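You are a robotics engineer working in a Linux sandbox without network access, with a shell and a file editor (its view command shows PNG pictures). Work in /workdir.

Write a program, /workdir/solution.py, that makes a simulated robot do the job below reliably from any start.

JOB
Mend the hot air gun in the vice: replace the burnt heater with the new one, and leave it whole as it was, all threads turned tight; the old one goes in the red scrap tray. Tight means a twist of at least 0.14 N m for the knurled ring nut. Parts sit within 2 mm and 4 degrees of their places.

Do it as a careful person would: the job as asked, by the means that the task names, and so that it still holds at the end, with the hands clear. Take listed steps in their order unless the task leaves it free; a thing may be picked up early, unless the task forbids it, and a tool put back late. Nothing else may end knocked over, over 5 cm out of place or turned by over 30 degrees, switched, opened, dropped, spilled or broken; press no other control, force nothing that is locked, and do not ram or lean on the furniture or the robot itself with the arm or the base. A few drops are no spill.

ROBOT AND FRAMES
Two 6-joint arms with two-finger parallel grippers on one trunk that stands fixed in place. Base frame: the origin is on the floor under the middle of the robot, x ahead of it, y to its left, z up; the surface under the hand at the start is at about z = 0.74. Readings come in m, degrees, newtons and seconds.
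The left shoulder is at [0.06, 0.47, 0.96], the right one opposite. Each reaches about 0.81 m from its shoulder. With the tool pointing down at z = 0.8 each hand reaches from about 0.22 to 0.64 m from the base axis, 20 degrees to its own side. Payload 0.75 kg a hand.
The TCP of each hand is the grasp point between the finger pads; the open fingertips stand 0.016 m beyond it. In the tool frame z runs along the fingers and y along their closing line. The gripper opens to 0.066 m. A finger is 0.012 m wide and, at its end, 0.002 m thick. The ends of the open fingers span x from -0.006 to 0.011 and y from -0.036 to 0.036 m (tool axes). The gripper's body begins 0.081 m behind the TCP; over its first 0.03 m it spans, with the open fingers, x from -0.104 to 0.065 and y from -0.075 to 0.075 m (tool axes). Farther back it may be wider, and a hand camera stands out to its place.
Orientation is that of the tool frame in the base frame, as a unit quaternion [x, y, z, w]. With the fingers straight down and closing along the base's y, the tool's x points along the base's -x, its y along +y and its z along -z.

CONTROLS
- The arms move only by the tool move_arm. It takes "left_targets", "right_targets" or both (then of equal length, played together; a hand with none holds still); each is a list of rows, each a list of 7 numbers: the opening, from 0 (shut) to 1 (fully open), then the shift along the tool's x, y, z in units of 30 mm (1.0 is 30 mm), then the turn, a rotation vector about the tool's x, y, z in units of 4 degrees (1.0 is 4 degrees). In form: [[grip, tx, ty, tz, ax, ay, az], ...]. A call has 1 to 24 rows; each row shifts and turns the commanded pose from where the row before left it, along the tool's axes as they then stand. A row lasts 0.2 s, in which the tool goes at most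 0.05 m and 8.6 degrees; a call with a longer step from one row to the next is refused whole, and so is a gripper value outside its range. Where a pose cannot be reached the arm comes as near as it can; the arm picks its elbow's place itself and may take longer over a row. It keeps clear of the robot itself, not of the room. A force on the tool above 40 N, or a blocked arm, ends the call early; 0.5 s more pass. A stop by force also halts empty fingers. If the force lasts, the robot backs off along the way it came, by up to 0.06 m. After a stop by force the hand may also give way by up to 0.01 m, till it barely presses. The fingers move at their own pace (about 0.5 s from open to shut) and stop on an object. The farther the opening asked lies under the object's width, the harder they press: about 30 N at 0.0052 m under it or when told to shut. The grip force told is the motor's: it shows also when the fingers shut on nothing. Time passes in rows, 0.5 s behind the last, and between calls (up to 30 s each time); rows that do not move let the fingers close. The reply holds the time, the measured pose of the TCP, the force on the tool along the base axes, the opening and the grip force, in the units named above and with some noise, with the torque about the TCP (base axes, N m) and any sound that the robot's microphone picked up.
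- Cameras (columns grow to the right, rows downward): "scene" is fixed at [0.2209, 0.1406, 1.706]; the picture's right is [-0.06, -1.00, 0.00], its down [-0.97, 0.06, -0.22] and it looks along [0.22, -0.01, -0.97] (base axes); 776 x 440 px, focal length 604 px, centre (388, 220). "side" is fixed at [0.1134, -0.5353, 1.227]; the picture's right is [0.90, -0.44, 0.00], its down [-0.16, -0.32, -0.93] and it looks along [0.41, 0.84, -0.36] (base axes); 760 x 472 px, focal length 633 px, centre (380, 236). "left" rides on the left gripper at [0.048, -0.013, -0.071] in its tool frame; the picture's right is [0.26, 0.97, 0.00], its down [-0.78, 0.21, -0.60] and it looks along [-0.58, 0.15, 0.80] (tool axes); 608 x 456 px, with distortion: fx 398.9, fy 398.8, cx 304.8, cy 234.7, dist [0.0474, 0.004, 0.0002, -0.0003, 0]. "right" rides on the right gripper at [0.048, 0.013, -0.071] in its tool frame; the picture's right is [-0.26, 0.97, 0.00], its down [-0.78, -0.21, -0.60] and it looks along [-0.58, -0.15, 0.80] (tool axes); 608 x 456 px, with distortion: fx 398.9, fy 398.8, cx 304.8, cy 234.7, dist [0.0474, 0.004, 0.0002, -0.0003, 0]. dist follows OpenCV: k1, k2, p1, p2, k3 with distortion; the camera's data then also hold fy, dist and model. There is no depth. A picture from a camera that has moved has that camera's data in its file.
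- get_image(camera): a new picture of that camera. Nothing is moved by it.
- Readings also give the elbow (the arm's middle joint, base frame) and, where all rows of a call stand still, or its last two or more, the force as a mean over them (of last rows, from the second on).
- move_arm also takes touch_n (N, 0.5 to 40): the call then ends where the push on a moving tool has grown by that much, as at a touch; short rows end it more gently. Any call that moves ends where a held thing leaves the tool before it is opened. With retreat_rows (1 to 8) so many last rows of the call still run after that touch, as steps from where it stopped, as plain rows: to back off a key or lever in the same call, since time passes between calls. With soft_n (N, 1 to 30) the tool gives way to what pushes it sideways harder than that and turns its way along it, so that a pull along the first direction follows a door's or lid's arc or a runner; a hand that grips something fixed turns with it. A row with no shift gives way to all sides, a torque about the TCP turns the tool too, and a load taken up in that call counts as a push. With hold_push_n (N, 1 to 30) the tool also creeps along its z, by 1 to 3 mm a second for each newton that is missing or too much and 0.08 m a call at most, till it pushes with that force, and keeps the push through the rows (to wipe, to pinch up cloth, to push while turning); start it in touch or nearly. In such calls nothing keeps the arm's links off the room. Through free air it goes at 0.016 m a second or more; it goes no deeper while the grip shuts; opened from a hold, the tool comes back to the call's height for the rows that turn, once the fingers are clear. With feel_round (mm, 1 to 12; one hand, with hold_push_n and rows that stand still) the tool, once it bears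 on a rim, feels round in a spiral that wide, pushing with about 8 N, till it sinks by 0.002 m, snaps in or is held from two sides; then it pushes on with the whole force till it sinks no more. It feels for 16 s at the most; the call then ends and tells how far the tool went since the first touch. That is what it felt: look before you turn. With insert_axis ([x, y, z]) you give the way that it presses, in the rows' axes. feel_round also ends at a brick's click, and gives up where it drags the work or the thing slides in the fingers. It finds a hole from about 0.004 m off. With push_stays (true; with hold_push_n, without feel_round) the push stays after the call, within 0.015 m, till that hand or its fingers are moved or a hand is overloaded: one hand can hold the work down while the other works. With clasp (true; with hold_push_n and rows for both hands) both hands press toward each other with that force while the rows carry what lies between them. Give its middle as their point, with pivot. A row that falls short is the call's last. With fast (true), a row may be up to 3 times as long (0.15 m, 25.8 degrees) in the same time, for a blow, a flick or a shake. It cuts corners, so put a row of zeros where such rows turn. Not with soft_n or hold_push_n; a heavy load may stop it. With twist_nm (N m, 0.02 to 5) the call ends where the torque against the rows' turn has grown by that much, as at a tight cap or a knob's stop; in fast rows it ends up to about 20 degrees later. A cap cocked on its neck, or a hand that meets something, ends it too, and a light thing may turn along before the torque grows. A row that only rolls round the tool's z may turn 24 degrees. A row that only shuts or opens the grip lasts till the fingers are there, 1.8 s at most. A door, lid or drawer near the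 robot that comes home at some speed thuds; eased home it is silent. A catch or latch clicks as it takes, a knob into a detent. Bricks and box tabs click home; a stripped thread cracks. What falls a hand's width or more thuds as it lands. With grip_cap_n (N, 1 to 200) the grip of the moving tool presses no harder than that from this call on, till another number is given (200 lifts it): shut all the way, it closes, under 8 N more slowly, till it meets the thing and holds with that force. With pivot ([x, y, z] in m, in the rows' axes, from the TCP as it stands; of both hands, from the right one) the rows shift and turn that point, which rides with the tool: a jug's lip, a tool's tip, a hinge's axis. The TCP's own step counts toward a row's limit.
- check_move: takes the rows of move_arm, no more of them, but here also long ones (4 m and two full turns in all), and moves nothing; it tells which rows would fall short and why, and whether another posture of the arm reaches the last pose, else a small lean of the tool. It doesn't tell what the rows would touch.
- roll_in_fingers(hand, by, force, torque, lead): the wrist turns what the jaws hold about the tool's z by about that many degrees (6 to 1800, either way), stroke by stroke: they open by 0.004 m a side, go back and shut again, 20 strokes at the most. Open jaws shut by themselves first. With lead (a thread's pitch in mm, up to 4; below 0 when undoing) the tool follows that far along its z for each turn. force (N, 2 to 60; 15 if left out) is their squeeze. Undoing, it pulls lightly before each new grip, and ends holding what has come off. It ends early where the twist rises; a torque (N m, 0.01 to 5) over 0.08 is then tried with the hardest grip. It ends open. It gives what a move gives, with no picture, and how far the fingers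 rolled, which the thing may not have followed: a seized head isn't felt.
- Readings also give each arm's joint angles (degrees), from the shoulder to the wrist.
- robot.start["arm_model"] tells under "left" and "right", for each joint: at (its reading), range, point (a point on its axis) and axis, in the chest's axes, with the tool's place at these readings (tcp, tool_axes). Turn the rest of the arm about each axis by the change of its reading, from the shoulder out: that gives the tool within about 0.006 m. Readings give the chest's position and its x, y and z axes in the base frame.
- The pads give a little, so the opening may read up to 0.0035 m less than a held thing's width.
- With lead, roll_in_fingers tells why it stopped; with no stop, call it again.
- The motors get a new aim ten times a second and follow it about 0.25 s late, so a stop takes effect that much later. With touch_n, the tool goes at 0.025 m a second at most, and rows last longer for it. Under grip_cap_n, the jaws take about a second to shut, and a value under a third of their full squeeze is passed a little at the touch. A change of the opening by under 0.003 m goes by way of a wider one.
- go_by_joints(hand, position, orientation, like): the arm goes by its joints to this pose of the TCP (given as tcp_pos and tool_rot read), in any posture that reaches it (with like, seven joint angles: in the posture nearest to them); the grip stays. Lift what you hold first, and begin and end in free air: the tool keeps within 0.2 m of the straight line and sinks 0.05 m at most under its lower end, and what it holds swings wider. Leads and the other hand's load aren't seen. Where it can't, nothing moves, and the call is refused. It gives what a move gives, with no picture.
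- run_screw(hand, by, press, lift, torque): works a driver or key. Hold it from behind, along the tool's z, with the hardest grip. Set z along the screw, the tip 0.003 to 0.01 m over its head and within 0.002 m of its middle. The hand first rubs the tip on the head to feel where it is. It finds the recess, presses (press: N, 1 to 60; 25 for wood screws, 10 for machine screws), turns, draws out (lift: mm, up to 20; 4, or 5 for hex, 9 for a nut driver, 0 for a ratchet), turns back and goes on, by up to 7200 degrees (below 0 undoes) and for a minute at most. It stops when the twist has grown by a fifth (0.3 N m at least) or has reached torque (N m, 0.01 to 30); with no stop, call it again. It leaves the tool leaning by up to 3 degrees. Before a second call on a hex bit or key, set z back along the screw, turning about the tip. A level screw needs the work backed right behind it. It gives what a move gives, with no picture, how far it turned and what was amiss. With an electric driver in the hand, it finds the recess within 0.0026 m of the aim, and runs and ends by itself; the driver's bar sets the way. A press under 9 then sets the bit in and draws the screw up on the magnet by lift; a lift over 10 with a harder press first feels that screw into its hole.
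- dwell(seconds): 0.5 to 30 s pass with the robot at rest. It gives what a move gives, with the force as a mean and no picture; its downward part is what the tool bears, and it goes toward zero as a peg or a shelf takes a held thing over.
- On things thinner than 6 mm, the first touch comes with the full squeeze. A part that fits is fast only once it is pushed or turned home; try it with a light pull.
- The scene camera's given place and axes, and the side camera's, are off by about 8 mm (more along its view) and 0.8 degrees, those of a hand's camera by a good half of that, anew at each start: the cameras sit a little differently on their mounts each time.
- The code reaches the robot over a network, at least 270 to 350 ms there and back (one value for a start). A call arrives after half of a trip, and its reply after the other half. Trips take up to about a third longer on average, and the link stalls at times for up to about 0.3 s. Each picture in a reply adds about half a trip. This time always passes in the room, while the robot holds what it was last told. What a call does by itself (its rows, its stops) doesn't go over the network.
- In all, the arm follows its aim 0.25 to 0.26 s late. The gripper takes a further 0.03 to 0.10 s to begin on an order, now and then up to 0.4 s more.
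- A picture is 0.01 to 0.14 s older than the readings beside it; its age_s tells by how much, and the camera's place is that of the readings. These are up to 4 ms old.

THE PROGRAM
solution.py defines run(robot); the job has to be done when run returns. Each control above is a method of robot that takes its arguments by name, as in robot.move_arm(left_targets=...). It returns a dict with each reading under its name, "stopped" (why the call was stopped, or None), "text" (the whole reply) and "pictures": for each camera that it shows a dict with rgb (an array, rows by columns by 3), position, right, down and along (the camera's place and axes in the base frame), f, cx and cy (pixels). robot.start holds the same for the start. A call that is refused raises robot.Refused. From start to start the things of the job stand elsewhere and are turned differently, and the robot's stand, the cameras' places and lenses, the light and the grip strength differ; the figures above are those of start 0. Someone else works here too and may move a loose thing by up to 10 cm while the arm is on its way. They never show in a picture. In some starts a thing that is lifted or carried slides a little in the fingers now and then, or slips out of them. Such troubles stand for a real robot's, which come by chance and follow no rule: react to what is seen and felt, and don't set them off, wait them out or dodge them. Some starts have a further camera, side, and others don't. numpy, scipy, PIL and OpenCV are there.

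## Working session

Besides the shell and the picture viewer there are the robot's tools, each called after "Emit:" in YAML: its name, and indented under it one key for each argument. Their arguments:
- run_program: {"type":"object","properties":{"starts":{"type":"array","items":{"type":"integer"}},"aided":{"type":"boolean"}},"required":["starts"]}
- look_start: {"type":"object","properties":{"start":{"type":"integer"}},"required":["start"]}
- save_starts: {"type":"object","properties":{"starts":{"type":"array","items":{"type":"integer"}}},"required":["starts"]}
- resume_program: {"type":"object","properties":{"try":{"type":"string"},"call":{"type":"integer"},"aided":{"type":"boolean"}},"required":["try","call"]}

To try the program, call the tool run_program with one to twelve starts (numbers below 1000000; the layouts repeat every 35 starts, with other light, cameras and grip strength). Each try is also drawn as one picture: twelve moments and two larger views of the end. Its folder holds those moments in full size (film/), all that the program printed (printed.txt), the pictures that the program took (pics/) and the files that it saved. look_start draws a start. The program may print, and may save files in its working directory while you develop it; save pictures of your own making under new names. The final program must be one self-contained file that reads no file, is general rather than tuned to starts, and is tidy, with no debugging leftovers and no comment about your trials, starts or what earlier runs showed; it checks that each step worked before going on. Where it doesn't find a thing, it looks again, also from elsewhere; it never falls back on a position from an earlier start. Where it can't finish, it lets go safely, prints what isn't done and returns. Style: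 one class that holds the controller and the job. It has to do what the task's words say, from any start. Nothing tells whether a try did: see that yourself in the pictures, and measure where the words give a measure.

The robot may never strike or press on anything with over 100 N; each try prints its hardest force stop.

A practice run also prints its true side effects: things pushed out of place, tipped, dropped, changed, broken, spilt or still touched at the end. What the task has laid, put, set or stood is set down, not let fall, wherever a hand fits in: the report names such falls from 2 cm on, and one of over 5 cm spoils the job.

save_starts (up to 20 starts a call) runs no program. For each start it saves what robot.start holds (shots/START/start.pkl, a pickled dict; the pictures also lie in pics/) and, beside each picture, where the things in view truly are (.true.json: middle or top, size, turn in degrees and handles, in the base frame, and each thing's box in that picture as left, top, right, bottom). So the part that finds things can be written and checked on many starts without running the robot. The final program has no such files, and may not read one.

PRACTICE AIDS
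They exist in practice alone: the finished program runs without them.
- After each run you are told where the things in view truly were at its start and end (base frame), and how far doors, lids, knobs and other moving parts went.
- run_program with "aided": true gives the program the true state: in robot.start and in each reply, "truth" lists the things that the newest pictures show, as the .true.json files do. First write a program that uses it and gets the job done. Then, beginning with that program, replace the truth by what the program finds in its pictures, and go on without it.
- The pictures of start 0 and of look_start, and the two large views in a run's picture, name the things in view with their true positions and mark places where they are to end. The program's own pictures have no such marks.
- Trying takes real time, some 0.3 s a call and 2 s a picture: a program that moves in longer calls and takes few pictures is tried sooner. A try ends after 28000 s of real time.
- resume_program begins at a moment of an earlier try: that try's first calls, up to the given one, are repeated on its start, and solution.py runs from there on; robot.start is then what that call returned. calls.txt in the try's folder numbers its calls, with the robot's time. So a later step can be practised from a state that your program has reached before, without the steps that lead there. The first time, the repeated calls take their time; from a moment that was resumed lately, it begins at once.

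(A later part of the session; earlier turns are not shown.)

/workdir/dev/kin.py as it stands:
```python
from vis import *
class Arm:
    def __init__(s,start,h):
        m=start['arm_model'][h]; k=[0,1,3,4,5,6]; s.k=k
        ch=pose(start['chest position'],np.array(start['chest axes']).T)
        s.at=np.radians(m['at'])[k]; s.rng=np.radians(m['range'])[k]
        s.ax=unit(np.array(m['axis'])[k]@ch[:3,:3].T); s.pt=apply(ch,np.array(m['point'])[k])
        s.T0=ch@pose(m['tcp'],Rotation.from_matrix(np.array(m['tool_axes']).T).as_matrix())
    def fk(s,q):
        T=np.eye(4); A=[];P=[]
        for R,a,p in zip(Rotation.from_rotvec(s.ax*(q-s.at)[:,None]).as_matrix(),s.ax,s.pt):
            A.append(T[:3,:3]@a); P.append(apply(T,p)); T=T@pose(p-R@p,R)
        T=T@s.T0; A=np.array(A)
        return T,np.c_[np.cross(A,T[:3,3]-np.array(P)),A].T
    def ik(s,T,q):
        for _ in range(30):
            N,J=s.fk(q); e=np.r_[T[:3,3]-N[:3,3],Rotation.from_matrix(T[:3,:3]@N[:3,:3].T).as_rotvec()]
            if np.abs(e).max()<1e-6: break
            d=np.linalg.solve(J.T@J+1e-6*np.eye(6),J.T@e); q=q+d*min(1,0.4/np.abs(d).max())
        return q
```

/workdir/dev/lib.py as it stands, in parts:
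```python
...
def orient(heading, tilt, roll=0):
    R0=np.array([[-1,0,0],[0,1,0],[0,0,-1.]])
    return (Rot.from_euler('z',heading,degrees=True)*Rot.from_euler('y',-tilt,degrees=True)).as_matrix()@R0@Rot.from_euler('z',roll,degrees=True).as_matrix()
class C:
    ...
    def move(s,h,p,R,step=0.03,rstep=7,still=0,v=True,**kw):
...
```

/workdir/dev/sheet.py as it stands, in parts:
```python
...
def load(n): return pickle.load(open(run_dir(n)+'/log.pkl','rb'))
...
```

View /workdir/pics/z.png

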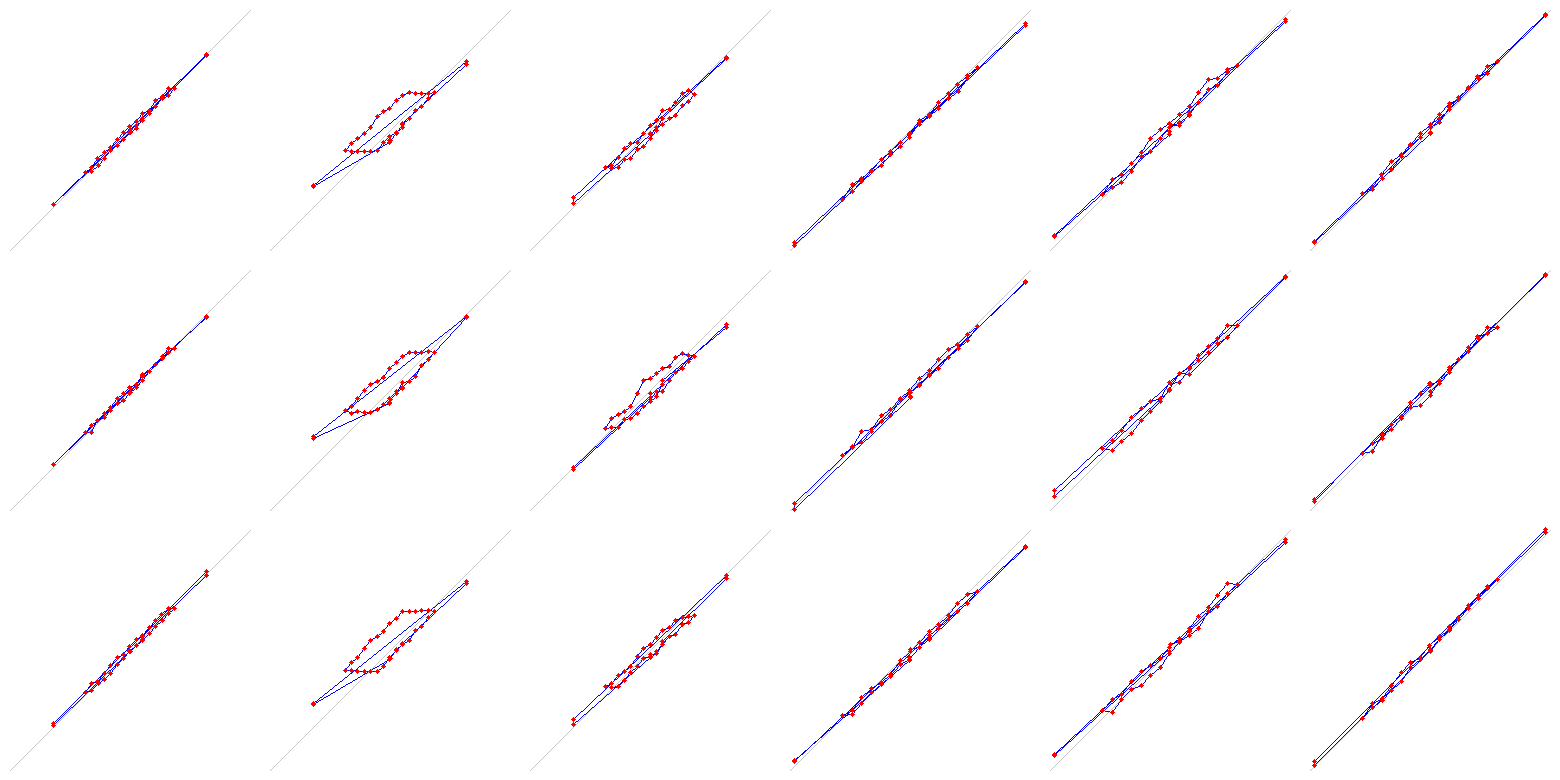

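```bash
cd /workdir; cat > solution.py <<'E'
import sys; sys.path.insert(0,'/workdir/dev')
from lib import *
from kin import *
def run(robot):
    c=C(robot); A=Arm(robot.start,'left'); out=[]
    c.move('left',[0.36,0.2,0.97],orient(0,0),v=False)
    for p in ([0.36,0.2,0.90],[0.40,0.2,0.90],[0.40,0.2,0.94],[0.36,0.2,0.94],[0.36,0.2,0.92]):
        c.move('left',p,orient(0,0),v=False); t0=c.last['clock']; print(p)
        for i,d in enumerate((.5,.5,.5,1,2,4,8,0)):
            print(round(c.last['clock']-t0,1),np.round((np.array(c.last['left_tcp_pos'])-p)*1000,1),c.last['left_tool_rot'],c.last['left_joint angles'],c.last['left_wrist_force'])
            if d: c.last=robot.dwell(seconds=d)
    r=robot.get_image(camera='left')['pictures']['left']; print({k:v for k,v in r.items() if k!='rgb'})
E
```

```text
(no output)
```

Emit:
run_program:
  starts: [0]
  aided: true

```text
start 0: the program ran to its end; ended at 120 s after 42 calls; force stops 0; side effects: none; picture: runs/011_start0/film.png
truly, at the start (base frame, m): steel heater tube middle [0.455, 0.105, 0.891], turned -90.0 degrees; new heater middle [0.421, -0.043, 0.782], turned -74.0 degrees; knurled ring nut middle [0.455, 0.105, 0.85], turned -90.0 degrees; scrap top [0.465, 0.275, 0.744], turned -87.0 degrees; earpiece middle [0.373, -0.163, 0.754], turned -95.0 degrees; heater stand middle [0.421, -0.043, 0.753], turned -74.0 degrees; red scrap tray middle [0.465, 0.275, 0.754], turned -87.0 degrees; wide camera middle [0.433, -0.163, 0.755], turned -98.0 degrees; main camera middle [0.373, -0.225, 0.755], turned -84.0 degrees; main board middle [0.433, -0.221, 0.754], turned -87.0 degrees; front camera middle [0.373, -0.283, 0.754], turned -86.0 degrees; small parts board middle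 [0.445, -0.225, 0.746], turned -90.0 degrees; main board cover middle [0.505, -0.195, 0.752], turned -93.0 degrees; copper shield can middle [0.433, -0.283, 0.752], turned -94.0 degrees; vibration motor middle [0.505, -0.275, 0.754], turned -90.0 degrees
truly, at the end (base frame, m): steel heater tube middle [0.455, 0.105, 0.891], turned -90.0 degrees; new heater middle [0.421, -0.043, 0.782], turned -74.0 degrees; knurled ring nut middle [0.455, 0.105, 0.85], turned -90.0 degrees; scrap top [0.465, 0.275, 0.744], turned -87.0 degrees; red scrap tray middle [0.465, 0.275, 0.754], turned -87.0 degrees; heater stand middle [0.421, -0.043, 0.753], turned -74.0 degrees; earpiece middle [0.373, -0.163, 0.754], turned -95.0 degrees; wide camera middle [0.433, -0.163, 0.755], turned -98.0 degrees; main camera middle [0.373, -0.225, 0.755], turned -84.0 degrees; main board middle [0.433, -0.221, 0.754], turned -87.0 degrees; hot air gun leaflet middle [0.703, 0.036, 0.873], turned -101.0 degrees; front camera middle [0.373, -0.283, 0.754], turned -86.0 degrees; small parts board middle [0.445, -0.225, 0.746], turned -90.0 degrees; main board cover middle [0.505, -0.195, 0.752], turned -93.0 degrees; copper shield can middle [0.433, -0.283, 0.752], turned -94.0 degrees; vibration motor middle [0.505, -0.275, 0.754], turned -90.0 degrees
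 -0.3   0.3 -11.8] [-0.002, 1.0, 0.009, -0.011] [38.4, 19.2, 0.0, 89.4, 0.1, 73.0, 38.6] [2.5, -2.0, -3.6]
8.6 [ -0.2   0.3 -11.1] [-0.002, 1.0, 0.008, -0.01] [38.4, 19.1, 0.0, 89.4, 0.1, 73.0, 38.6] [3.4, -2.5, -3.8]
13.4 [-0.2  0.2 -9.9] [-0.002, 1.0, 0.007, -0.009] [38.4, 19.0, 0.0, 89.3, 0.1, 73.0, 38.6] [2.9, -2.6, -2.8]
22.2 [ 0.1 -0.1 -8.3] [-0.002, 1.0, 0.006, -0.008] [38.4, 18.8, 0.0, 89.3, 0.1, 73.1, 38.6] [2.8, -2.3, -2.1]
[0.36, 0.2, 0.94]
0.0 [ 2.2  0.1 -7.8] [-0.002, 1.0, 0.008, -0.009] [41.8, 13.7, 0.0, 96.8, 0.0, 70.8, 41.9] [8.3, -6.5, 0.9]
1.3 [ 1.2  0.4 -8.2] [-0.002, 1.0, 0.008, -0.009] [41.8, 13.6, 0.0, 97.0, 0.0, 70.7, 41.9] [7.6, -5.4, 0.4]
2.6 [ 1.   0.5 -8.2] [-0.001, 1.0, 0.008, -0.009] [41.9, 13.6, 0.0, 97.1, 0.0, 70.7, 41.9] [6.2, -5.6, -0.3]
3.9 [ 0.8  0.5 -8.1] [-0.001, 1.0, 0.008, -0.009] [41.9, 13.6, 0.0, 97.1, 0.0, 70.7, 41.9] [6.4, -5.1, 1.0]
5.7 [ 0.7  0.5 -8. ] [-0.001, 1.0, 0.008, -0.009] [41.9, 13.5, 0.0, 97.2, 0.0, 70.7, 41.9] [5.6, -4.5, 0.3]
8.5 [ 0.4  0.2 -7.9] [-0.001, 1.0, 0.008, -0.009] [41.9, 13.5, 0.0, 97.2, 0.0, 70.7, 41.9] [5.0, -4.1, -0.4]
13.3 [ 0.1  0.2 -7.4] [-0.001, 1.0, 0.007, -0.008] [41.9, 13.3, 0.0, 97.3, 0.0, 70.6, 41.9] [3.3, -3.8, -1.3]
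22.2 [ 0.   0.2 -6.5] [-0.001, 1.0, 0.006, -0.007] [41.9, 13.2, 0.0, 97.4, 0.0, 70.6, 42.0] [2.6, -2.0, -1.5]
[0.36, 0.2, 0.92]
0.0 [ 1.6 -0.9  5.1] [-0.001, 1.0, -0.002, 0.003] [41.9, 13.2, 0.0, 99.1, 0.0, 67.4, 42.0] [2.0, -1.5, 3.7]
1.3 [ 1.1 -0.2  3.3] [0.0, 1.0, -0.002, 0.003] [41.9, 13.2, 0.0, 99.4, -0.1, 67.1, 42.0] [2.2, -0.6, 2.9]
2.6 [ 1.  -0.1  3.1] [0.0, 1.0, -0.001, 0.003] [41.9, 13.2, 0.0, 99.5, -0.1, 67.0, 42.0] [1.2, -1.1, 2.6]
3.9 [0.8 0.  2.8] [0.0, 1.0, -0.001, 0.003] [41.9, 13.2, 0.0, 99.5, -0.1, 67.0, 42.0] [-0.5, 0.4, 1.0]
5.8 [0.8 0.2 2.8] [0.0, 1.0, -0.001, 0.003] [41.9, 13.2, 0.0, 99.5, -0.1, 67.0, 42.0] [-1.2, 0.3, 2.1]
8.6 [0.8 0.2 2.5] [0.0, 1.0, -0.001, 0.003] [42.0, 13.3, 0.0, 99.5, -0.1, 67.0, 42.0] [-0.6, 0.4, 1.6]
13.4 [0.5 0.2 1.8] [0.0, 1.0, 0.0, 0.002] [42.0, 13.3, 0.0, 99.6, -0.1, 67.0, 42.0] [-1.3, 0.8, 1.2]
22.2 [0.8 0.3 1.3] [0.0, 1.0, 0.0, 0.002] [42.0, 13.4, 0.0, 99.6, -0.1, 66.9, 42.0] [-0.4, 1.4, 0.6]
{'position': array([0.3127, 0.1881, 0.9922]), 'right': array([-0.2577,  0.9662, -0.0011]), 'down': array([0.7727, 0.2068, 0.6002]), 'along': array([ 0.5801,  0.1537, -0.7999]), 'f': 398.9, 'cx': 304.8, 'cy': 234.7, 'fy': 398.8, 'dist': array([ 0.0474,  0.004 ,  0.0002, -0.0003,  0.    ]), 'model': 'radial', 'age_s': 0.027}
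```

```bash
cd /workdir; cat runs/011*/printed.txt
```

```text
[0.36, 0.2, 0.9]
0.0 [1.8 0.5 6.3] [-0.002, 1.0, -0.003, 0.003] [41.8, 14.4, 0.0, 101.2, -0.1, 63.9, 41.9] [1.1, -1.3, 2.9]
1.4 [1.4 0.8 5.3] [-0.001, 1.0, -0.003, 0.003] [41.8, 14.5, 0.0, 101.3, 0.0, 63.8, 41.9] [1.5, -0.7, 4.1]
2.7 [1.2 0.9 4.9] [-0.001, 1.0, -0.002, 0.003] [41.8, 14.5, 0.0, 101.4, 0.0, 63.7, 41.9] [0.7, 0.7, 3.8]
4.0 [0.9 0.7 4.8] [-0.001, 1.0, -0.002, 0.003] [41.8, 14.5, 0.0, 101.4, 0.0, 63.7, 41.9] [0.1, 0.1, 2.9]
5.8 [0.7 0.8 4.4] [-0.001, 1.0, -0.002, 0.003] [41.8, 14.5, 0.0, 101.5, 0.0, 63.7, 41.9] [0.1, -0.1, 2.6]
8.6 [0.7 0.8 3.8] [-0.001, 1.0, -0.001, 0.003] [41.9, 14.6, 0.0, 101.5, 0.0, 63.7, 41.9] [-0.2, 0.4, 2.7]
13.4 [0.4 1.  3.2] [-0.001, 1.0, -0.001, 0.002] [41.9, 14.6, 0.0, 101.6, 0.0, 63.7, 41.9] [-0.5, 0.8, 2.1]
22.3 [0.1 0.8 2.5] [-0.001, 1.0, 0.0, 0.001] [41.9, 14.7, 0.0, 101.6, 0.0, 63.6, 42.0] [-1.4, 1.3, 0.2]
[0.4, 0.2, 0.9]
0.0 [-2.3  1.3  1.3] [-0.002, 1.0, -0.001, 0.001] [38.5, 19.6, 0.0, 94.3, 0.0, 66.0, 38.6] [-5.9, 6.0, -1.1]
1.3 [-1.8  0.9  1.3] [-0.002, 1.0, -0.001, 0.001] [38.5, 19.7, 0.0, 94.1, 0.0, 66.1, 38.6] [-6.8, 5.2, -2.0]
2.6 [-1.6  0.8  1.5] [-0.002, 1.0, -0.001, 0.001] [38.5, 19.8, 0.0, 94.0, 0.0, 66.1, 38.6] [-6.1, 4.6, -0.5]
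3.9 [-1.4  0.8  1.5] [-0.002, 1.0, -0.001, 0.001] [38.5, 19.8, 0.0, 94.0, 0.0, 66.1, 38.6] [-5.7, 4.6, -0.3]
5.8 [-0.9  0.8  1.6] [-0.002, 1.0, -0.001, 0.001] [38.5, 19.8, 0.0, 93.9, 0.0, 66.1, 38.6] [-4.8, 4.2, -0.3]
8.6 [-0.6  0.7  1.7] [-0.002, 1.0, -0.001, 0.001] [38.4, 19.8, 0.0, 93.9, 0.0, 66.1, 38.6] [-4.3, 1.7, -0.3]
13.4 [-0.4  0.7  1.6] [-0.002, 1.0, -0.001, 0.001] [38.4, 19.9, 0.0, 93.8, 0.0, 66.2, 38.6] [-3.1, 1.7, 1.1]
22.2 [-0.4  0.6  1.1] [-0.003, 1.0, -0.001, 0.001] [38.4, 20.0, 0.0, 93.7, 0.1, 66.2, 38.6] [-1.9, 1.1, 0.9]
[0.4, 0.2, 0.94]
0.0 [ -1.1   0.9 -14.5] [-0.002, 1.0, 0.01, -0.013] [38.4, 19.4, 0.0, 89.7, 0.1, 72.8, 38.6] [0.0, 0.2, -5.0]
1.3 [ -0.9   0.9 -13.4] [-0.002, 1.0, 0.009, -0.012] [38.4, 19.3, 0.0, 89.6, 0.1, 72.9, 38.6] [0.5, 0.5, -5.1]
2.7 [ -0.7   0.7 -12.9] [-0.002, 1.0, 0.009, -0.012] [38.4, 19.3, 0.0, 89.5, 0.1, 73.0, 38.6] [2.6, -1.8, -3.5]
4.0 [ -0.6   0.5 -12.2] [-0.002, 1.0, 0.009, -0.011] [38.4, 19.2, 0.0, 89.5, 0.1, 73.0, 38.6] [2.0, -1.1, -4.1]
5.8 [ -0.3   0.3 -11.8] [-0.002, 1.0, 0.009, -0.011] [38.4, 19.2, 0.0, 89.4, 0.1, 73.0, 38.6] [2.5, -2.0, -3.6]
8.6 [ -0.2   0.3 -11.1] [-0.002, 1.0, 0.008, -0.01] [38.4, 19.1, 0.0, 89.4, 0.1, 73.0, 38.6] [3.4, -2.5, -3.8]
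13.4 [-0.2  0.2 -9.9] [-0.002, 1.0, 0.007, -0.009] [38.4, 19.0, 0.0, 89.3, 0.1, 73.0, 38.6] [2.9, -2.6, -2.8]
22.2 [ 0.1 -0.1 -8.3] [-0.002, 1.0, 0.006, -0.008] [38.4, 18.8, 0.0, 89.3, 0.1, 73.1, 38.6] [2.8, -2.3, -2.1]
[0.36, 0.2, 0.94]
0.0 [ 2.2  0.1 -7.8] [-0.002, 1.0, 0.008, -0.009] [41.8, 13.7, 0.0, 96.8, 0.0, 70.8, 41.9] [8.3, -6.5, 0.9]
1.3 [ 1.2  0.4 -8.2] [-0.002, 1.0, 0.008, -0.009] [41.8, 13.6, 0.0, 97.0, 0.0, 70.7, 41.9] [7.6, -5.4, 0.4]
2.6 [ 1.   0.5 -8.2] [-0.001, 1.0, 0.008, -0.009] [41.9, 13.6, 0.0, 97.1, 0.0, 70.7, 41.9] [6.2, -5.6, -0.3]
3.9 [ 0.8  0.5 -8.1] [-0.001, 1.0, 0.008, -0.009] [41.9, 13.6, 0.0, 97.1, 0.0, 70.7, 41.9] [6.4, -5.1, 1.0]
5.7 [ 0.7  0.5 -8. ] [-0.001, 1.0, 0.008, -0.009] [41.9, 13.5, 0.0, 97.2, 0.0, 70.7, 41.9] [5.6, -4.5, 0.3]
8.5 [ 0.4  0.2 -7.9] [-0.001, 1.0, 0.008, -0.009] [41.9, 13.5, 0.0, 97.2, 0.0, 70.7, 41.9] [5.0, -4.1, -0.4]
13.3 [ 0.1  0.2 -7.4] [-0.001, 1.0, 0.007, -0.008] [41.9, 13.3, 0.0, 97.3, 0.0, 70.6, 41.9] [3.3, -3.8, -1.3]
22.2 [ 0.   0.2 -6.5] [-0.001, 1.0, 0.006, -0.007] [41.9, 13.2, 0.0, 97.4, 0.0, 70.6, 42.0] [2.6, -2.0, -1.5]
[0.36, 0.2, 0.92]
0.0 [ 1.6 -0.9  5.1] [-0.001, 1.0, -0.002, 0.003] [41.9, 13.2, 0.0, 99.1, 0.0, 67.4, 42.0] [2.0, -1.5, 3.7]
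1.3 [ 1.1 -0.2  3.3] [0.0, 1.0, -0.002, 0.003] [41.9, 13.2, 0.0, 99.4, -0.1, 67.1, 42.0] [2.2, -0.6, 2.9]
2.6 [ 1.  -0.1  3.1] [0.0, 1.0, -0.001, 0.003] [41.9, 13.2, 0.0, 99.5, -0.1, 67.0, 42.0] [1.2, -1.1, 2.6]
3.9 [0.8 0.  2.8] [0.0, 1.0, -0.001, 0.003] [41.9, 13.2, 0.0, 99.5, -0.1, 67.0, 42.0] [-0.5, 0.4, 1.0]
5.8 [0.8 0.2 2.8] [0.0, 1.0, -0.001, 0.003] [41.9, 13.2, 0.0, 99.5, -0.1, 67.0, 42.0] [-1.2, 0.3, 2.1]
8.6 [0.8 0.2 2.5] [0.0, 1.0, -0.001, 0.003] [42.0, 13.3, 0.0, 99.5, -0.1, 67.0, 42.0] [-0.6, 0.4, 1.6]
13.4 [0.5 0.2 1.8] [0.0, 1.0, 0.0, 0.002] [42.0, 13.3, 0.0, 99.6, -0.1, 67.0, 42.0] [-1.3, 0.8, 1.2]
22.2 [0.8 0.3 1.3] [0.0, 1.0, 0.0, 0.002] [42.0, 13.4, 0.0, 99.6, -0.1, 66.9, 42.0] [-0.4, 1.4, 0.6]
{'position': array([0.3127, 0.1881, 0.9922]), 'right': array([-0.2577,  0.9662, -0.0011]), 'down': array([0.7727, 0.2068, 0.6002]), 'along': array([ 0.5801,  0.1537, -0.7999]), 'f': 398.9, 'cx': 304.8, 'cy': 234.7, 'fy': 398.8, 'dist': array([ 0.0474,  0.004 ,  0.0002, -0.0003,  0.    ]), 'model': 'radial', 'age_s': 0.027}
```

```bash
mkdir -p /workdir/src; cd /workdir; cat > src/10_math.py <<'E'
"""Replaces the heater of a hot air gun that stands in a vice, with the left hand and its camera."""
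from types import SimpleNamespace as Record

import cv2
import numpy as np
from scipy.spatial.transform import Rotation

MM, DEG = 1e-3, np.pi / 180
TABLE = 0.74
UP = np.array([0.0, 0.0, 1.0])


# ---------------------------------------------------------------- poses

def pose(position=(0, 0, 0), rotation=None):
    T = np.eye(4)
    T[:3, 3] = position
    if rotation is not None:
        T[:3, :3] = rotation
    return T


def spin(vector):
    return cv2.Rodrigues(np.asarray(vector, float))[0]


def unspin(R):
    return Rotation.from_matrix(R).as_rotvec()


def turn(axis, degrees):
    return spin(np.eye(3)["xyz".index(axis)] * degrees * DEG)


def step(v):
    """Pose from a shift and a rotation vector."""
    return pose(v[:3], spin(v[3:6]))


def unstep(T):
    return np.r_[T[:3, 3], unspin(T[:3, :3])]


def inv(T):
    return pose(-T[:3, :3].T @ T[:3, 3], T[:3, :3].T)


def apply(T, points):
    return np.asarray(points) @ T[:3, :3].T + T[:3, 3]


def unit(v):
    return v / np.maximum(np.linalg.norm(v, axis=-1, keepdims=True), 1e-12)


def moved(T, shift):
    return pose(T[:3, 3] + shift, T[:3, :3])


def wrap(degrees, period=360):
    return (degrees + period / 2) % period - period / 2


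def bearing(v):
    return np.arctan2(v[1], v[0]) / DEG


def aligning(a, b):
    """The least rotation that takes direction a to direction b."""
    axis = np.cross(a, b)
    return spin(unit(axis) * np.arctan2(np.linalg.norm(axis), a @ b))


def facing(heading, tilt=0):
    """Tool axes with the fingers down, then swung by tilt toward the heading; the camera trails."""
    return turn("z", heading) @ turn("y", -tilt) @ np.diag([-1.0, 1.0, -1.0])


# ---------------------------------------------------------------- arm geometry

def make_arm(start, side):
    model, used = start["arm_model"][side], [0, 1, 3, 4, 5, 6]
    chest = pose(start["chest position"], np.array(start["chest axes"]).T)
    tool = pose(model["tcp"], Rotation.from_matrix(np.array(model["tool_axes"]).T).as_matrix())
    return Record(side=side, used=used, zero=np.radians(model["at"])[used], limits=np.radians(model["range"])[used],
                  axes=unit(np.array(model["axis"])[used] @ chest[:3, :3].T),
                  points=apply(chest, np.array(model["point"])[used]), tool=chest @ tool)


def forward(arm, q):
    """The tool's pose at joint angles q, and its rates for each joint."""
    T, axes, points = np.eye(4), [], []
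    for axis, point, angle in zip(arm.axes, arm.points, q - arm.zero):
        axes.append(T[:3, :3] @ axis)
        points.append(apply(T, point))
        R = spin(axis * angle)
        T = T @ pose(point - R @ point, R)
    T = T @ arm.tool
    return T, np.c_[np.cross(axes, T[:3, 3] - np.array(points)), axes].T


def backward(arm, target, q):
    """Joint angles near q that reach the target, or None."""
    for _ in range(25):
        T, rates = forward(arm, q)
        error = np.r_[target[:3, 3] - T[:3, 3], unspin(target[:3, :3] @ T[:3, :3].T)]
        if abs(error).max() < 1e-5:
            return q
        change = np.linalg.solve(rates.T @ rates + 1e-6 * np.eye(6), rates.T @ error)
        q = q + change / max(1, abs(change[:5]).max() / 0.4)
    return None
E
cat > /tmp/ctl.py <<'E'
import sys; sys.path.insert(0,'/workdir/src')
exec(open('/workdir/src/10_math.py').read())
import pickle
BAND=np.array([[0.15,1.5,0.45,0.2,0.4,0.2],[0.15,0.55,0.5,0.3,0.25,0.2]])*DEG
class K:
    def __init__(s,robot):
        s.robot=robot; s.state=robot.start; s.arm=make_arm(robot.start,'left'); s.aim=s.reading(); s.opening=1; s.band=BAND.copy(); s.log=[]
    def reading(s): return pose(s.state['left_tcp_pos'],Rotation.from_quat(s.state['left_tool_rot']).as_matrix())
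    def joints(s):
        q=np.radians(s.state['left_joint angles'])[s.arm.used]; f=backward(s.arm,s.reading(),q)
        return q if f is None else f
    def play(s,path):
        rows=[]
        for T in path:
            d=unstep(inv(s.aim)@T); n=int(max(np.linalg.norm(d[:3])/0.045,np.linalg.norm(d[3:])/(8*DEG)))+1
            for i in range(n):
                rows.append([s.opening,*(spin(-d[3:]*i/n)@d[:3]/n/0.03),*(d[3:]/n/DEG/4)])
            s.aim=T
        for i in range(0,len(rows),24): s.state=s.robot.move_arm(left_targets=np.array(rows[i:i+24]).tolist())
    def drive(s,T,hold=2,pace=0.03):
        q0=s.joints(); A=s.reading(); q1=backward(s.arm,T,q0); d=q1-q0
        n=int(max(np.linalg.norm(T[:3,3]-A[:3,3])/pace,abs(d).max()/(7*DEG)))+1
        way=np.clip(d/(0.04*DEG),-1,1); i=(d>0).astype(int); j=np.arange(6); lag=way*s.band[i,j]
        s.play([forward(s.arm,q0+d*k/n+lag)[0] for k in list(range(1,n+1))+[n]*hold]+[T])
        q=s.joints(); r=(q1-q)*np.sign(d); full=abs(way)==1
        s.log.append((q0,q1,q,lag,n))
        stuck=full&(r>0.7*abs(d))
        s.band[i,j]+=np.where(full,np.clip(0.7*r,-.3*DEG,.3*DEG),0)+stuck*0.08*BAND[i,j]
        s.band=np.clip(s.band,0.2*BAND,2.5*BAND)
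        R=s.reading(); return (R[:3,3]-T[:3,3])*1000,np.linalg.norm(unspin(R[:3,:3].T@T[:3,:3]))/DEG
def run(robot):
    k=K(robot); rng=np.random.default_rng(0); f=open('out.txt','w')
    for c,h,t in (([0.50,0.13,0.97],-30,0),([0.33,0.25,0.84],-30,0),([0.44,-0.02,0.92],-50,25)):
        for m,sc in enumerate((0,10,10,2,2,1,1)):
            T=pose(c+rng.uniform(-1,1,3)*sc*MM,facing(h,t)); o=[]
            for it in range(5):
                e,a=k.drive(T); o.append(f'{np.linalg.norm(e):.1f}/{a:.1f}')
                if np.linalg.norm(e)<0.3: break
            p=k.reading()[:3,3]; k.state=robot.dwell(seconds=1)
            print(sc,*o,'creep',np.round(np.linalg.norm(k.reading()[:3,3]-p)*1000,1),file=f)
        print(np.round(k.band/DEG,2),file=f)
    pickle.dump(k.log,open('id.pkl','wb')); f.close()
E
cp /tmp/ctl.py solution.py
```

```text
(no output)
```

Emit:
run_program:
  starts: [2]
  aided: true

```text
start 2: the program ran to its end; ended at 253 s after 132 calls; force stops 1, the hardest at 46 N; side effects: none; picture: runs/012_start2/film.png
truly, at the start (base frame, m): steel heater tube middle [0.405, 0.155, 0.891], turned -90.0 degrees; new heater middle [0.412, 0.004, 0.782], turned -90.0 degrees; knurled ring nut middle [0.405, 0.155, 0.85], turned -90.0 degrees; scrap top [0.415, 0.325, 0.744], turned -87.0 degrees; earpiece middle [0.323, -0.113, 0.754], turned -95.0 degrees; wide camera middle [0.383, -0.113, 0.755], turned -98.0 degrees; heater stand middle [0.412, 0.004, 0.753], turned -90.0 degrees; main camera middle [0.323, -0.175, 0.755], turned -84.0 degrees; main board middle [0.383, -0.171, 0.754], turned -87.0 degrees; red scrap tray middle [0.415, 0.325, 0.754], turned -87.0 degrees; small parts board middle [0.395, -0.175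, 0.746], turned -90.0 degrees; main board cover middle [0.455, -0.145, 0.752], turned -93.0 degrees; front camera middle [0.323, -0.233, 0.754], turned -86.0 degrees; copper shield can middle [0.383, -0.233, 0.752], turned -94.0 degrees; hot air gun leaflet middle [0.637, 0.051, 0.873], turned -97.0 degrees
truly, at the end (base frame, m): steel heater tube middle [0.404, 0.155, 0.891], turned -90.0 degrees; new heater middle [0.412, 0.004, 0.782], turned -90.0 degrees; knurled ring nut middle [0.405, 0.155, 0.85], turned -90.0 degrees; scrap top [0.415, 0.325, 0.744], turned -87.0 degrees; earpiece middle [0.323, -0.113, 0.754], turned -95.0 degrees; wide camera middle [0.383, -0.113, 0.755], turned -98.0 degrees; heater stand middle [0.412, 0.004, 0.753], turned -90.0 degrees; main camera middle [0.323, -0.175, 0.755], turned -84.0 degrees; main board middle [0.383, -0.171, 0.754], turned -87.0 degrees; small parts board middle [0.395, -0.175, 0.746], turned -90.0 degrees; main board cover middle [0.455, -0.145, 0.752], turned -93.0 degrees; front camera middle [0.323, -0.233, 0.754], turned -86.0 degrees; copper shield can middle [0.383, -0.233, 0.752], turned -94.0 degrees; hot air gun leaflet middle [0.637, 0.051, 0.873], turned -97.0 degrees; red scrap tray middle [0.415, 0.325, 0.754], turned -87.0 degrees
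```

```bash
cd /workdir; cat runs/012*/out.txt
```

```text
0 4.8/0.8 7.0/0.9 2.4/0.4 1.6/0.4 2.1/0.3 creep 0.2
10 2.4/0.3 0.4/0.4 1.4/0.1 2.3/0.3 3.5/0.7 creep 0.5
10 2.1/0.3 1.6/0.2 1.8/0.2 2.8/0.3 4.0/0.2 creep 0.6
2 3.4/0.5 0.6/0.5 1.0/0.2 1.7/0.3 1.7/0.2 creep 0.5
2 0.9/0.4 2.3/0.4 1.5/0.3 1.9/0.4 0.8/0.3 creep 0.5
1 1.4/0.2 0.7/0.4 2.1/0.4 3.0/0.3 2.9/0.5 creep 0.6
1 3.2/0.5 2.4/0.1 2.2/0.4 1.4/0.4 0.6/0.4 creep 0.3
[[0.2  3.75 0.09 0.04 1.   0.4 ]
 [0.11 0.11 1.25 0.75 0.05 0.08]]
0 153.3/7.7 155.9/7.0 155.6/7.4 156.1/7.1 155.9/7.6 creep 0.3
10 153.5/6.9 152.3/6.8 151.3/6.5 152.6/6.7 152.0/6.8 creep 0.3
10 153.8/7.0 153.2/6.7 154.1/6.7 152.3/6.7 152.7/6.6 creep 0.3
2 155.5/7.0 155.3/7.3 155.0/7.1 155.1/7.3 154.8/7.1 creep 1.6
2 154.8/7.2 155.1/7.2 154.8/7.3 155.3/7.1 155.2/7.2 creep 1.1
1 155.5/7.5 155.5/7.3 155.3/7.1 155.2/7.5 155.0/7.6 creep 0.1
1 156.2/7.4 155.1/7.6 155.3/7.5 155.8/7.1 155.1/7.7 creep 0.1
[[0.03 3.75 0.09 0.5  1.   0.5 ]
 [0.38 0.11 1.25 0.24 0.05 0.04]]
0 163.9/24.8 161.8/25.2 167.2/26.8 167.9/27.2 176.5/27.8 creep 0.2
10 179.0/28.3 186.0/30.3 193.5/32.0 200.3/32.5 210.7/34.4 creep 1.0
10 224.0/37.1 236.0/38.3 256.2/40.1 263.0/41.8 269.8/43.4 creep 0.2
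2 285.2/45.1 303.6/45.9 311.7/47.2 313.7/49.9 326.3/51.0 creep 2.7
2 334.1/52.4 340.9/54.2 353.4/54.9 371.4/56.2 373.0/57.7 creep 4.9
1 378.3/59.3 390.6/59.6 393.9/61.5 405.3/62.8 423.3/64.2 creep 0.3
1 423.8/65.0 431.4/67.1 438.5/68.0 446.9/68.3 449.6/69.5 creep 0.3
[[0.03 3.45 0.09 0.5  1.   0.5 ]
 [0.38 1.38 1.25 0.75 0.05 0.04]]
```

```bash
cd /workdir; python3 - <<'E'
s=open('/tmp/ctl.py').read()
s=s[:s.index('def run(robot)')]+'''
def run(robot):
    k=K(robot); rng=np.random.default_rng(0); out=[]
    k.aim=pose(k.aim[:3,3],facing(0))
    T=pose([0.46,0.26,0.9],facing(-30)); k.play([T]); q1=k.joints(); j=np.arange(6)
    for m in range(70):
        q0=k.joints(); sg=np.where(rng.uniform(-.3,.3,6)*DEG+q1-q0>0,1,-1)
        kick=sg*(BAND[(sg>0).astype(int),j]*rng.uniform(0.5,1.4,6)+rng.uniform(0,.25,6)*DEG)
        k.play([forward(k.arm,q0+kick)[0]]*3+[forward(k.arm,q0)[0]])
        out.append((q0,kick,k.joints(),forward(k.arm,q0)[1].T@np.r_[k.state['left_wrist_force'],k.state['left_wrist_torque']]))
    pickle.dump(out,open('id.pkl','wb'))
'''
open('solution.py','w').write(s)
E
cat > /tmp/a.py <<'E'
import pickle,numpy as np,cv2,glob,sys
np.set_printoptions(suppress=True,precision=2,linewidth=200)
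fs=sorted(glob.glob(f'runs/{sys.argv[1]}_*/id.pkl'))
W=np.full((len(fs)*260,6*260,3),255,np.uint8)
for r,f in enumerate(fs):
    o=np.array(pickle.load(open(f,'rb'))); k=np.degrees(o[:,1]); d=np.degrees(o[:,2]-o[:,0])
    for j in range(6):
        s=120/np.abs(k[:,j]).max()
        cv2.line(W,(j*260+5,r*260+130),(j*260+255,r*260+130),(200,200,200)); cv2.line(W,(j*260+130,r*260+5),(j*260+130,r*260+255),(200,200,200))
        cv2.putText(W,f'x+-{120/s:.2f} y+-0.8',(j*260+5,r*260+15),0,.45,(0,0,0))
        for a,b in zip(k[:,j],d[:,j]): cv2.circle(W,(int(j*260+130+a*s),int(r*260+130-b*150)),2,(0,0,255),-1)
cv2.imwrite('pics/z.png',W)
E
```

```text
(no output)
```

Emit:
run_program:
  starts: [0,3]
  aided: true

```text
start 0: the program ran to its end; ended at 116 s after 71 calls; force stops 0; side effects: none; picture: runs/013_start0/film.png
truly, at the start (base frame, m): steel heater tube middle [0.455, 0.105, 0.891], turned -90.0 degrees; new heater middle [0.421, -0.043, 0.782], turned -74.0 degrees; knurled ring nut middle [0.455, 0.105, 0.85], turned -90.0 degrees; scrap top [0.465, 0.275, 0.744], turned -87.0 degrees; earpiece middle [0.373, -0.163, 0.754], turned -95.0 degrees; heater stand middle [0.421, -0.043, 0.753], turned -74.0 degrees; red scrap tray middle [0.465, 0.275, 0.754], turned -87.0 degrees; wide camera middle [0.433, -0.163, 0.755], turned -98.0 degrees; main camera middle [0.373, -0.225, 0.755], turned -84.0 degrees; main board middle [0.433, -0.221, 0.754], turned -87.0 degrees; front camera middle [0.373, -0.283, 0.754], turned -86.0 degrees; small parts board middle [0.445, -0.225, 0.746], turned -90.0 degrees; main board cover middle [0.505, -0.195, 0.752], turned -93.0 degrees; copper shield can middle [0.433, -0.283, 0.752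], turned -94.0 degrees; vibration motor middle [0.505, -0.275, 0.754], turned -90.0 degrees
truly, at the end (base frame, m): steel heater tube middle [0.455, 0.105, 0.891], turned -90.0 degrees; new heater middle [0.421, -0.043, 0.782], turned -74.0 degrees; knurled ring nut middle [0.455, 0.105, 0.85], turned -90.0 degrees; scrap top [0.465, 0.275, 0.744], turned -87.0 degrees; red scrap tray middle [0.465, 0.275, 0.754], turned -87.0 degrees; earpiece middle [0.373, -0.163, 0.754], turned -95.0 degrees; heater stand middle [0.421, -0.043, 0.753], turned -74.0 degrees; wide camera middle [0.433, -0.163, 0.755], turned -98.0 degrees; main camera middle [0.373, -0.225, 0.755], turned -84.0 degrees; main board middle [0.433, -0.221, 0.754], turned -87.0 degrees; front camera middle [0.373, -0.283, 0.754], turned -86.0 degrees; hot air gun leaflet middle [0.703, 0.036, 0.873], turned -101.0 degrees; small parts board middle [0.445, -0.225, 0.746], turned -90.0 degrees; main board cover middle [0.505, -0.195, 0.752], turned -93.0 degrees; copper shield can middle [0.433, -0.283, 0.752], turned -94.0 degrees; vibration motor middle [0.505, -0.275, 0.754], turned -90.0 degrees

start 3: the program ran to its end; ended at 116 s after 71 calls; force stops 0; side effects: none; picture: runs/013_start3/film.png
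truly, at the start (base frame, m): steel heater tube middle [0.455, 0.105, 0.891], turned -90.0 degrees; new heater middle [0.446, -0.063, 0.782], turned -89.0 degrees; knurled ring nut middle [0.455, 0.105, 0.85], turned -90.0 degrees; scrap top [0.465, 0.275, 0.744], turned -87.0 degrees; earpiece middle [0.373, -0.163, 0.754], turned -95.0 degrees; main camera middle [0.373, -0.225, 0.755], turned -84.0 degrees; wide camera middle [0.433, -0.163, 0.755], turned -98.0 degrees; heater stand middle [0.446, -0.063, 0.753], turned -89.0 degrees; main board middle [0.433, -0.221, 0.754], turned -87.0 degrees; red scrap tray middle [0.465, 0.275, 0.754], turned -87.0 degrees; front camera middle [0.373, -0.283, 0.754], turned -86.0 degrees; small parts board middle [0.445, -0.225, 0.746], turned -90.0 degrees; main board cover middle [0.505, -0.195, 0.752], turned -93.0 degrees; copper shield can middle [0.433, -0.283, 0.752], turned -94.0 degrees; vibration motor middle [0.505, -0.275, 0.754], turned -90.0 degrees
truly, at the end (base frame, m): steel heater tube middle [0.455, 0.105, 0.891], turned -90.0 degrees; new heater middle [0.446, -0.063, 0.782], turned -89.0 degrees; knurled ring nut middle [0.455, 0.105, 0.85], turned -90.0 degrees; scrap top [0.465, 0.275, 0.744], turned -87.0 degrees; red scrap tray middle [0.465, 0.275, 0.754], turned -87.0 degrees; hot air gun leaflet middle [0.675, 0.144, 0.873], turned -90.0 degrees; earpiece middle [0.373, -0.163, 0.754], turned -95.0 degrees; main camera middle [0.373, -0.225, 0.755], turned -84.0 degrees; wide camera middle [0.433, -0.163, 0.755], turned -98.0 degrees; heater stand middle [0.446, -0.063, 0.753], turned -89.0 degrees; main board middle [0.433, -0.221, 0.754], turned -87.0 degrees; front camera middle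 [0.373, -0.283, 0.754], turned -86.0 degrees; small parts board middle [0.445, -0.225, 0.746], turned -90.0 degrees; main board cover middle [0.505, -0.195, 0.752], turned -93.0 degrees; copper shield can middle [0.433, -0.283, 0.752], turned -94.0 degrees; vibration motor middle [0.505, -0.275, 0.754], turned -90.0 degrees
```

```bash
cd /workdir; python3 /tmp/a.py 013
```

```text
(no output)
```

View /workdir/pics/z.png

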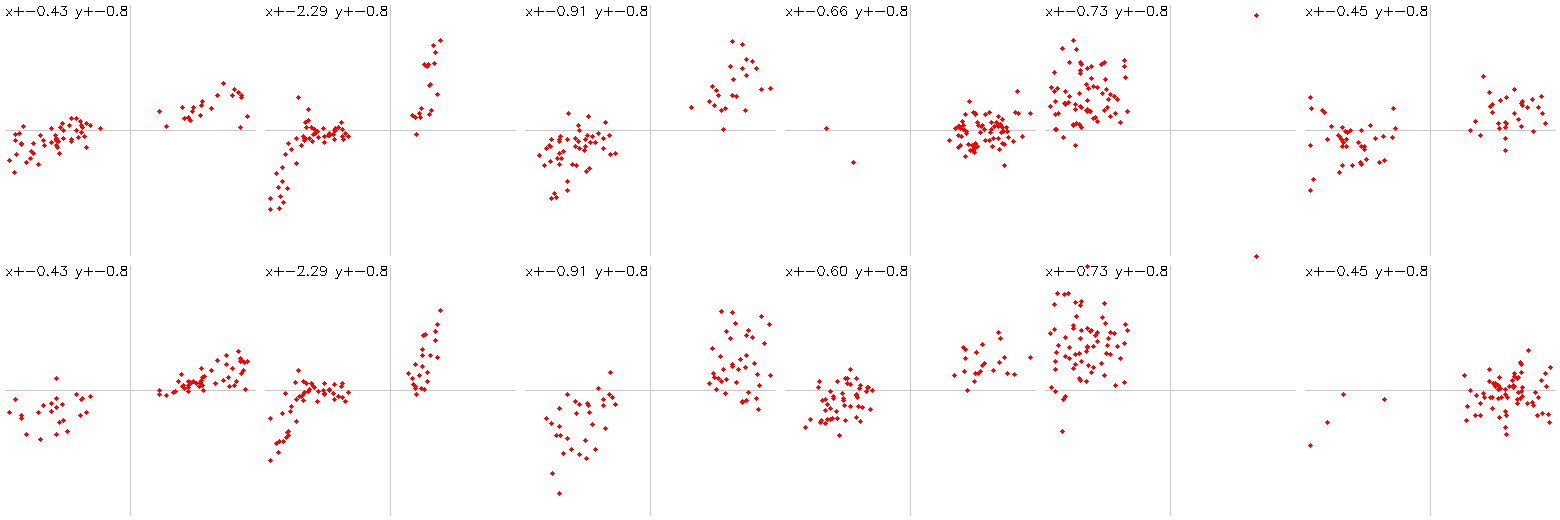

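```bash
cd /workdir; cat > /tmp/b.py <<'E'
import pickle,numpy as np,cv2,glob,sys
np.set_printoptions(suppress=True,precision=2,linewidth=200)
for f in sorted(glob.glob(f'runs/013_*/id.pkl')):
    o=np.array(pickle.load(open(f,'rb'))); k=np.degrees(o[:,1]); d=np.degrees(o[:,2]-o[:,0]); tau=o[:,3]
    print(np.degrees(o[0,0]),np.degrees(o[-1,0]))
    X=np.c_[k,np.ones(len(k))][2:]
    for j in range(6):
        c=np.linalg.lstsq(X,d[2:,j],rcond=None)[0]; r=d[2:,j]-X@c; print(j,c,r.std().round(2),np.corrcoef(r[1:],r[:-1])[0,1].round(2))
    print(np.corrcoef(d[2:].T))
    print(tau.mean(0),tau.std(0))
    print(np.c_[k[20:32],d[20:32]])
E
python3 /tmp/b.py; head -c 1500 runs/013_start0/calls.txt
```

```text
[27.66 23.09 88.81 -0.02 69.09 -1.92] [27.88 23.31 89.06 -0.79 85.21 -1.77]
0 [ 0.38  0.02 -0.01  0.04 -0.07 -0.03  0.01] 0.06 -0.15
1 [-0.06  0.2   0.05 -0.1  -0.23 -0.03  0.1 ] 0.13 -0.06
2 [ 0.05 -0.01  0.35 -0.01  0.04  0.07  0.09] 0.12 0.03
3 [-0.02 -0.01 -0.01  0.17 -0.14 -0.02 -0.16] 0.09 0.0
4 [-0.03  0.03  0.03 -0.12  0.13 -0.07  0.37] 0.15 -0.2
5 [ 0.03  0.02 -0.03  0.17  0.01  0.28 -0.04] 0.12 -0.08
[[ 1.    0.11 -0.11 -0.27  0.04  0.26]
 [ 0.11  1.   -0.14 -0.03  0.35  0.05]
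 [-0.11 -0.14  1.    0.05 -0.21 -0.22]
 [-0.27 -0.03  0.05  1.   -0.16 -0.36]
 [ 0.04  0.35 -0.21 -0.16  1.   -0.03]
 [ 0.26  0.05 -0.22 -0.36 -0.03  1.  ]]
[-0.04 -0.26 -0.08  0.03 -0.06  0.01] [0.26 0.65 1.25 0.12 0.62 0.03]
[[ 0.21  0.56 -0.78  0.36 -0.38 -0.26  0.08  0.11 -0.12 -0.09  0.15 -0.11]
 [-0.4  -2.05 -0.56  0.5  -0.7   0.27 -0.02 -0.25 -0.24 -0.01  0.38  0.2 ]
 [ 0.13 -0.9   0.63  0.6  -0.54  0.39  0.02 -0.04  0.34  0.11  0.15 -0.01]
 [ 0.31  0.58 -0.57  0.35 -0.51  0.35  0.23  0.09 -0.11 -0.15  0.3   0.16]
 [-0.24  0.83 -0.63  0.32 -0.61 -0.26 -0.    0.56 -0.4  -0.1   0.45 -0.  ]
 [-0.25 -1.43  0.52  0.54 -0.57 -0.14  0.02 -0.02  0.23 -0.05  0.04  0.14]
 [-0.17 -1.94 -0.69  0.35 -0.47 -0.32  0.03 -0.09 -0.23  0.12  0.29 -0.01]
 [-0.26 -1.79  0.55  0.47 -0.64 -0.34 -0.16 -0.06  0.13  0.05  0.26 -0.28]
 [-0.27 -1.64 -0.69  0.37 -0.36  0.41 -0.11 -0.05 -0.15 -0.11  0.24  0.15]
 [-0.21 -1.45  0.81  0.49 -0.55 -0.34 -0.06 -0.03  0.41 -0.05  0.45 -0.05]
 [ 0.19 -1.79 -0.62  0.46 -0.58 -0.24  0.15 -0.22  0.11 -0.06 -0.11 -0.2 ]
 [-0.19  0.43 -0.5   0.28 -0.55 -0.17 -0.05  0.1  -0.14 -0.04  0.4  -0.04]]
[27.96 22.87 88.77  0.1  69.32 -2.13] [28.17 22.95 88.6   0.36 90.69 -4.23]
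0 [ 0.4  -0.01 -0.02 -0.    0.01 -0.04 -0.02] 0.07 0.05
1 [ 0.05  0.13  0.01 -0.04 -0.04 -0.1   0.11] 0.12 0.16
2 [-0.03  0.03  0.34  0.    0.02  0.18 -0.06] 0.17 0.33
3 [-0.06  0.02  0.03  0.37  0.05 -0.05  0.1 ] 0.09 -0.05
4 [-0.1   0.03  0.07  0.05  0.13 -0.18  0.44] 0.18 0.32
5 [ 0.11 -0.02 -0.04 -0.11 -0.06  0.17 -0.13] 0.09 -0.17
[[ 1.    0.32 -0.23 -0.29 -0.16  0.42]
 [ 0.32  1.   -0.22 -0.07  0.16  0.1 ]
 [-0.23 -0.22  1.    0.03 -0.23 -0.23]
 [-0.29 -0.07  0.03  1.    0.13 -0.48]
 [-0.16  0.16 -0.23  0.13  1.   -0.15]
 [ 0.42  0.1  -0.23 -0.48 -0.15  1.  ]]
[0.06 0.07 0.76 0.01 0.39 0.01] [0.27 0.61 1.31 0.14 0.65 0.02]
[[ 0.21  0.56 -0.78  0.36 -0.38  0.26 -0.01  0.09 -0.19  0.16  0.29 -0.06]
 [ 0.4   0.87 -0.56 -0.41 -0.7   0.27  0.21  0.39 -0.16 -0.2   0.4   0.01]
 [ 0.13 -0.9  -0.6   0.6  -0.54  0.39 -0.04 -0.05 -0.4   0.22  0.4  -0.1 ]
 [ 0.31 -1.25  0.63  0.35 -0.51  0.35  0.19  0.04  0.15  0.13  0.26  0.02]
 [-0.24 -1.9   0.68  0.32 -0.61  0.26 -0.2  -0.15  0.2   0.06  0.28  0.01]
 [ 0.25  0.63  0.52 -0.41 -0.57  0.14  0.02  0.16  0.08 -0.1   0.49 -0.2 ]
 [-0.17 -1.94 -0.69 -0.26 -0.47  0.32 -0.07 -0.28 -0.24 -0.05  0.29  0.09]
 [-0.26 -1.79  0.55  0.47 -0.64  0.34 -0.22 -0.21  0.53  0.21  0.22 -0.05]
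 [-0.27  0.72 -0.69  0.37 -0.36  0.41 -0.11  0.06 -0.13  0.17  0.38 -0.05]
 [ 0.21 -1.45 -0.74 -0.37 -0.55  0.34  0.03  0.02 -0.56 -0.14  0.34  0.18]
 [ 0.19 -1.79  0.67 -0.33 -0.58  0.24  0.03 -0.06  0.14 -0.06  0.17  0.04]
 [ 0.19  0.43  0.54  0.28 -0.55  0.17  0.1   0.07  0.06 -0.01  0.34 -0.04]]
1 1.7 s move_arm
2 3.3 s move_arm
3 5.0 s move_arm
4 6.6 s move_arm
5 8.2 s move_arm
6 9.8 s move_arm
7 11.7 s move_arm
8 13.3 s move_arm
9 14.9 s move_arm
10 16.5 s move_arm
11 18.1 s move_arm
12 19.8 s move_arm
13 21.4 s move_arm
14 23.1 s move_arm
15 24.8 s move_arm
16 26.4 s move_arm
17 28.0 s move_arm
18 29.6 s move_arm
19 31.3 s move_arm
20 32.9 s move_arm
21 34.5 s move_arm
22 36.1 s move_arm
23 37.8 s move_arm
24 39.4 s move_arm
25 41.0 s move_arm
26 42.6 s move_arm
27 44.3 s move_arm
28 45.9 s move_arm
29 47.5 s move_arm
30 49.1 s move_arm
31 50.8 s move_arm
32 52.4 s move_arm
33 54.0 s move_arm
34 55.7 s move_arm
35 57.3 s move_arm
36 58.9 s move_arm
37 60.5 s move_arm
38 62.2 s move_arm
39 63.8 s move_arm
40 65.4 s move_arm
41 67.0 s move_arm
42 68.7 s move_arm
43 70.3 s move_arm
44 71.9 s move_arm
45 73.5 s move_arm
46 75.2 s move_arm
47 76.9 s move_arm
48 78.5 s move_arm
49 80.1 s move_arm
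50 81.8 s move_arm
51 83.4 s move_arm
52 85.0 s move_arm
53 86.6 s move_arm
54 88.3 s move_arm
55 89.9 s move_arm
56 91.5 s move_arm
57 93.1 s move_arm
58 94.8 s move_arm
59 96.4 s move_arm
60 98.0 s move_arm
61 99.6 s move_arm
62 101.3 s move_arm
63 102.9 s move_arm
64 104.5 s move_arm
65 106.1 s move_arm
66 107.8 s move_arm
67 109.4 s move_arm
68 111.1 s move_arm
69 112.7 s move_arm
70 114.3 s move_arm
71 116.1 s move_arm
```

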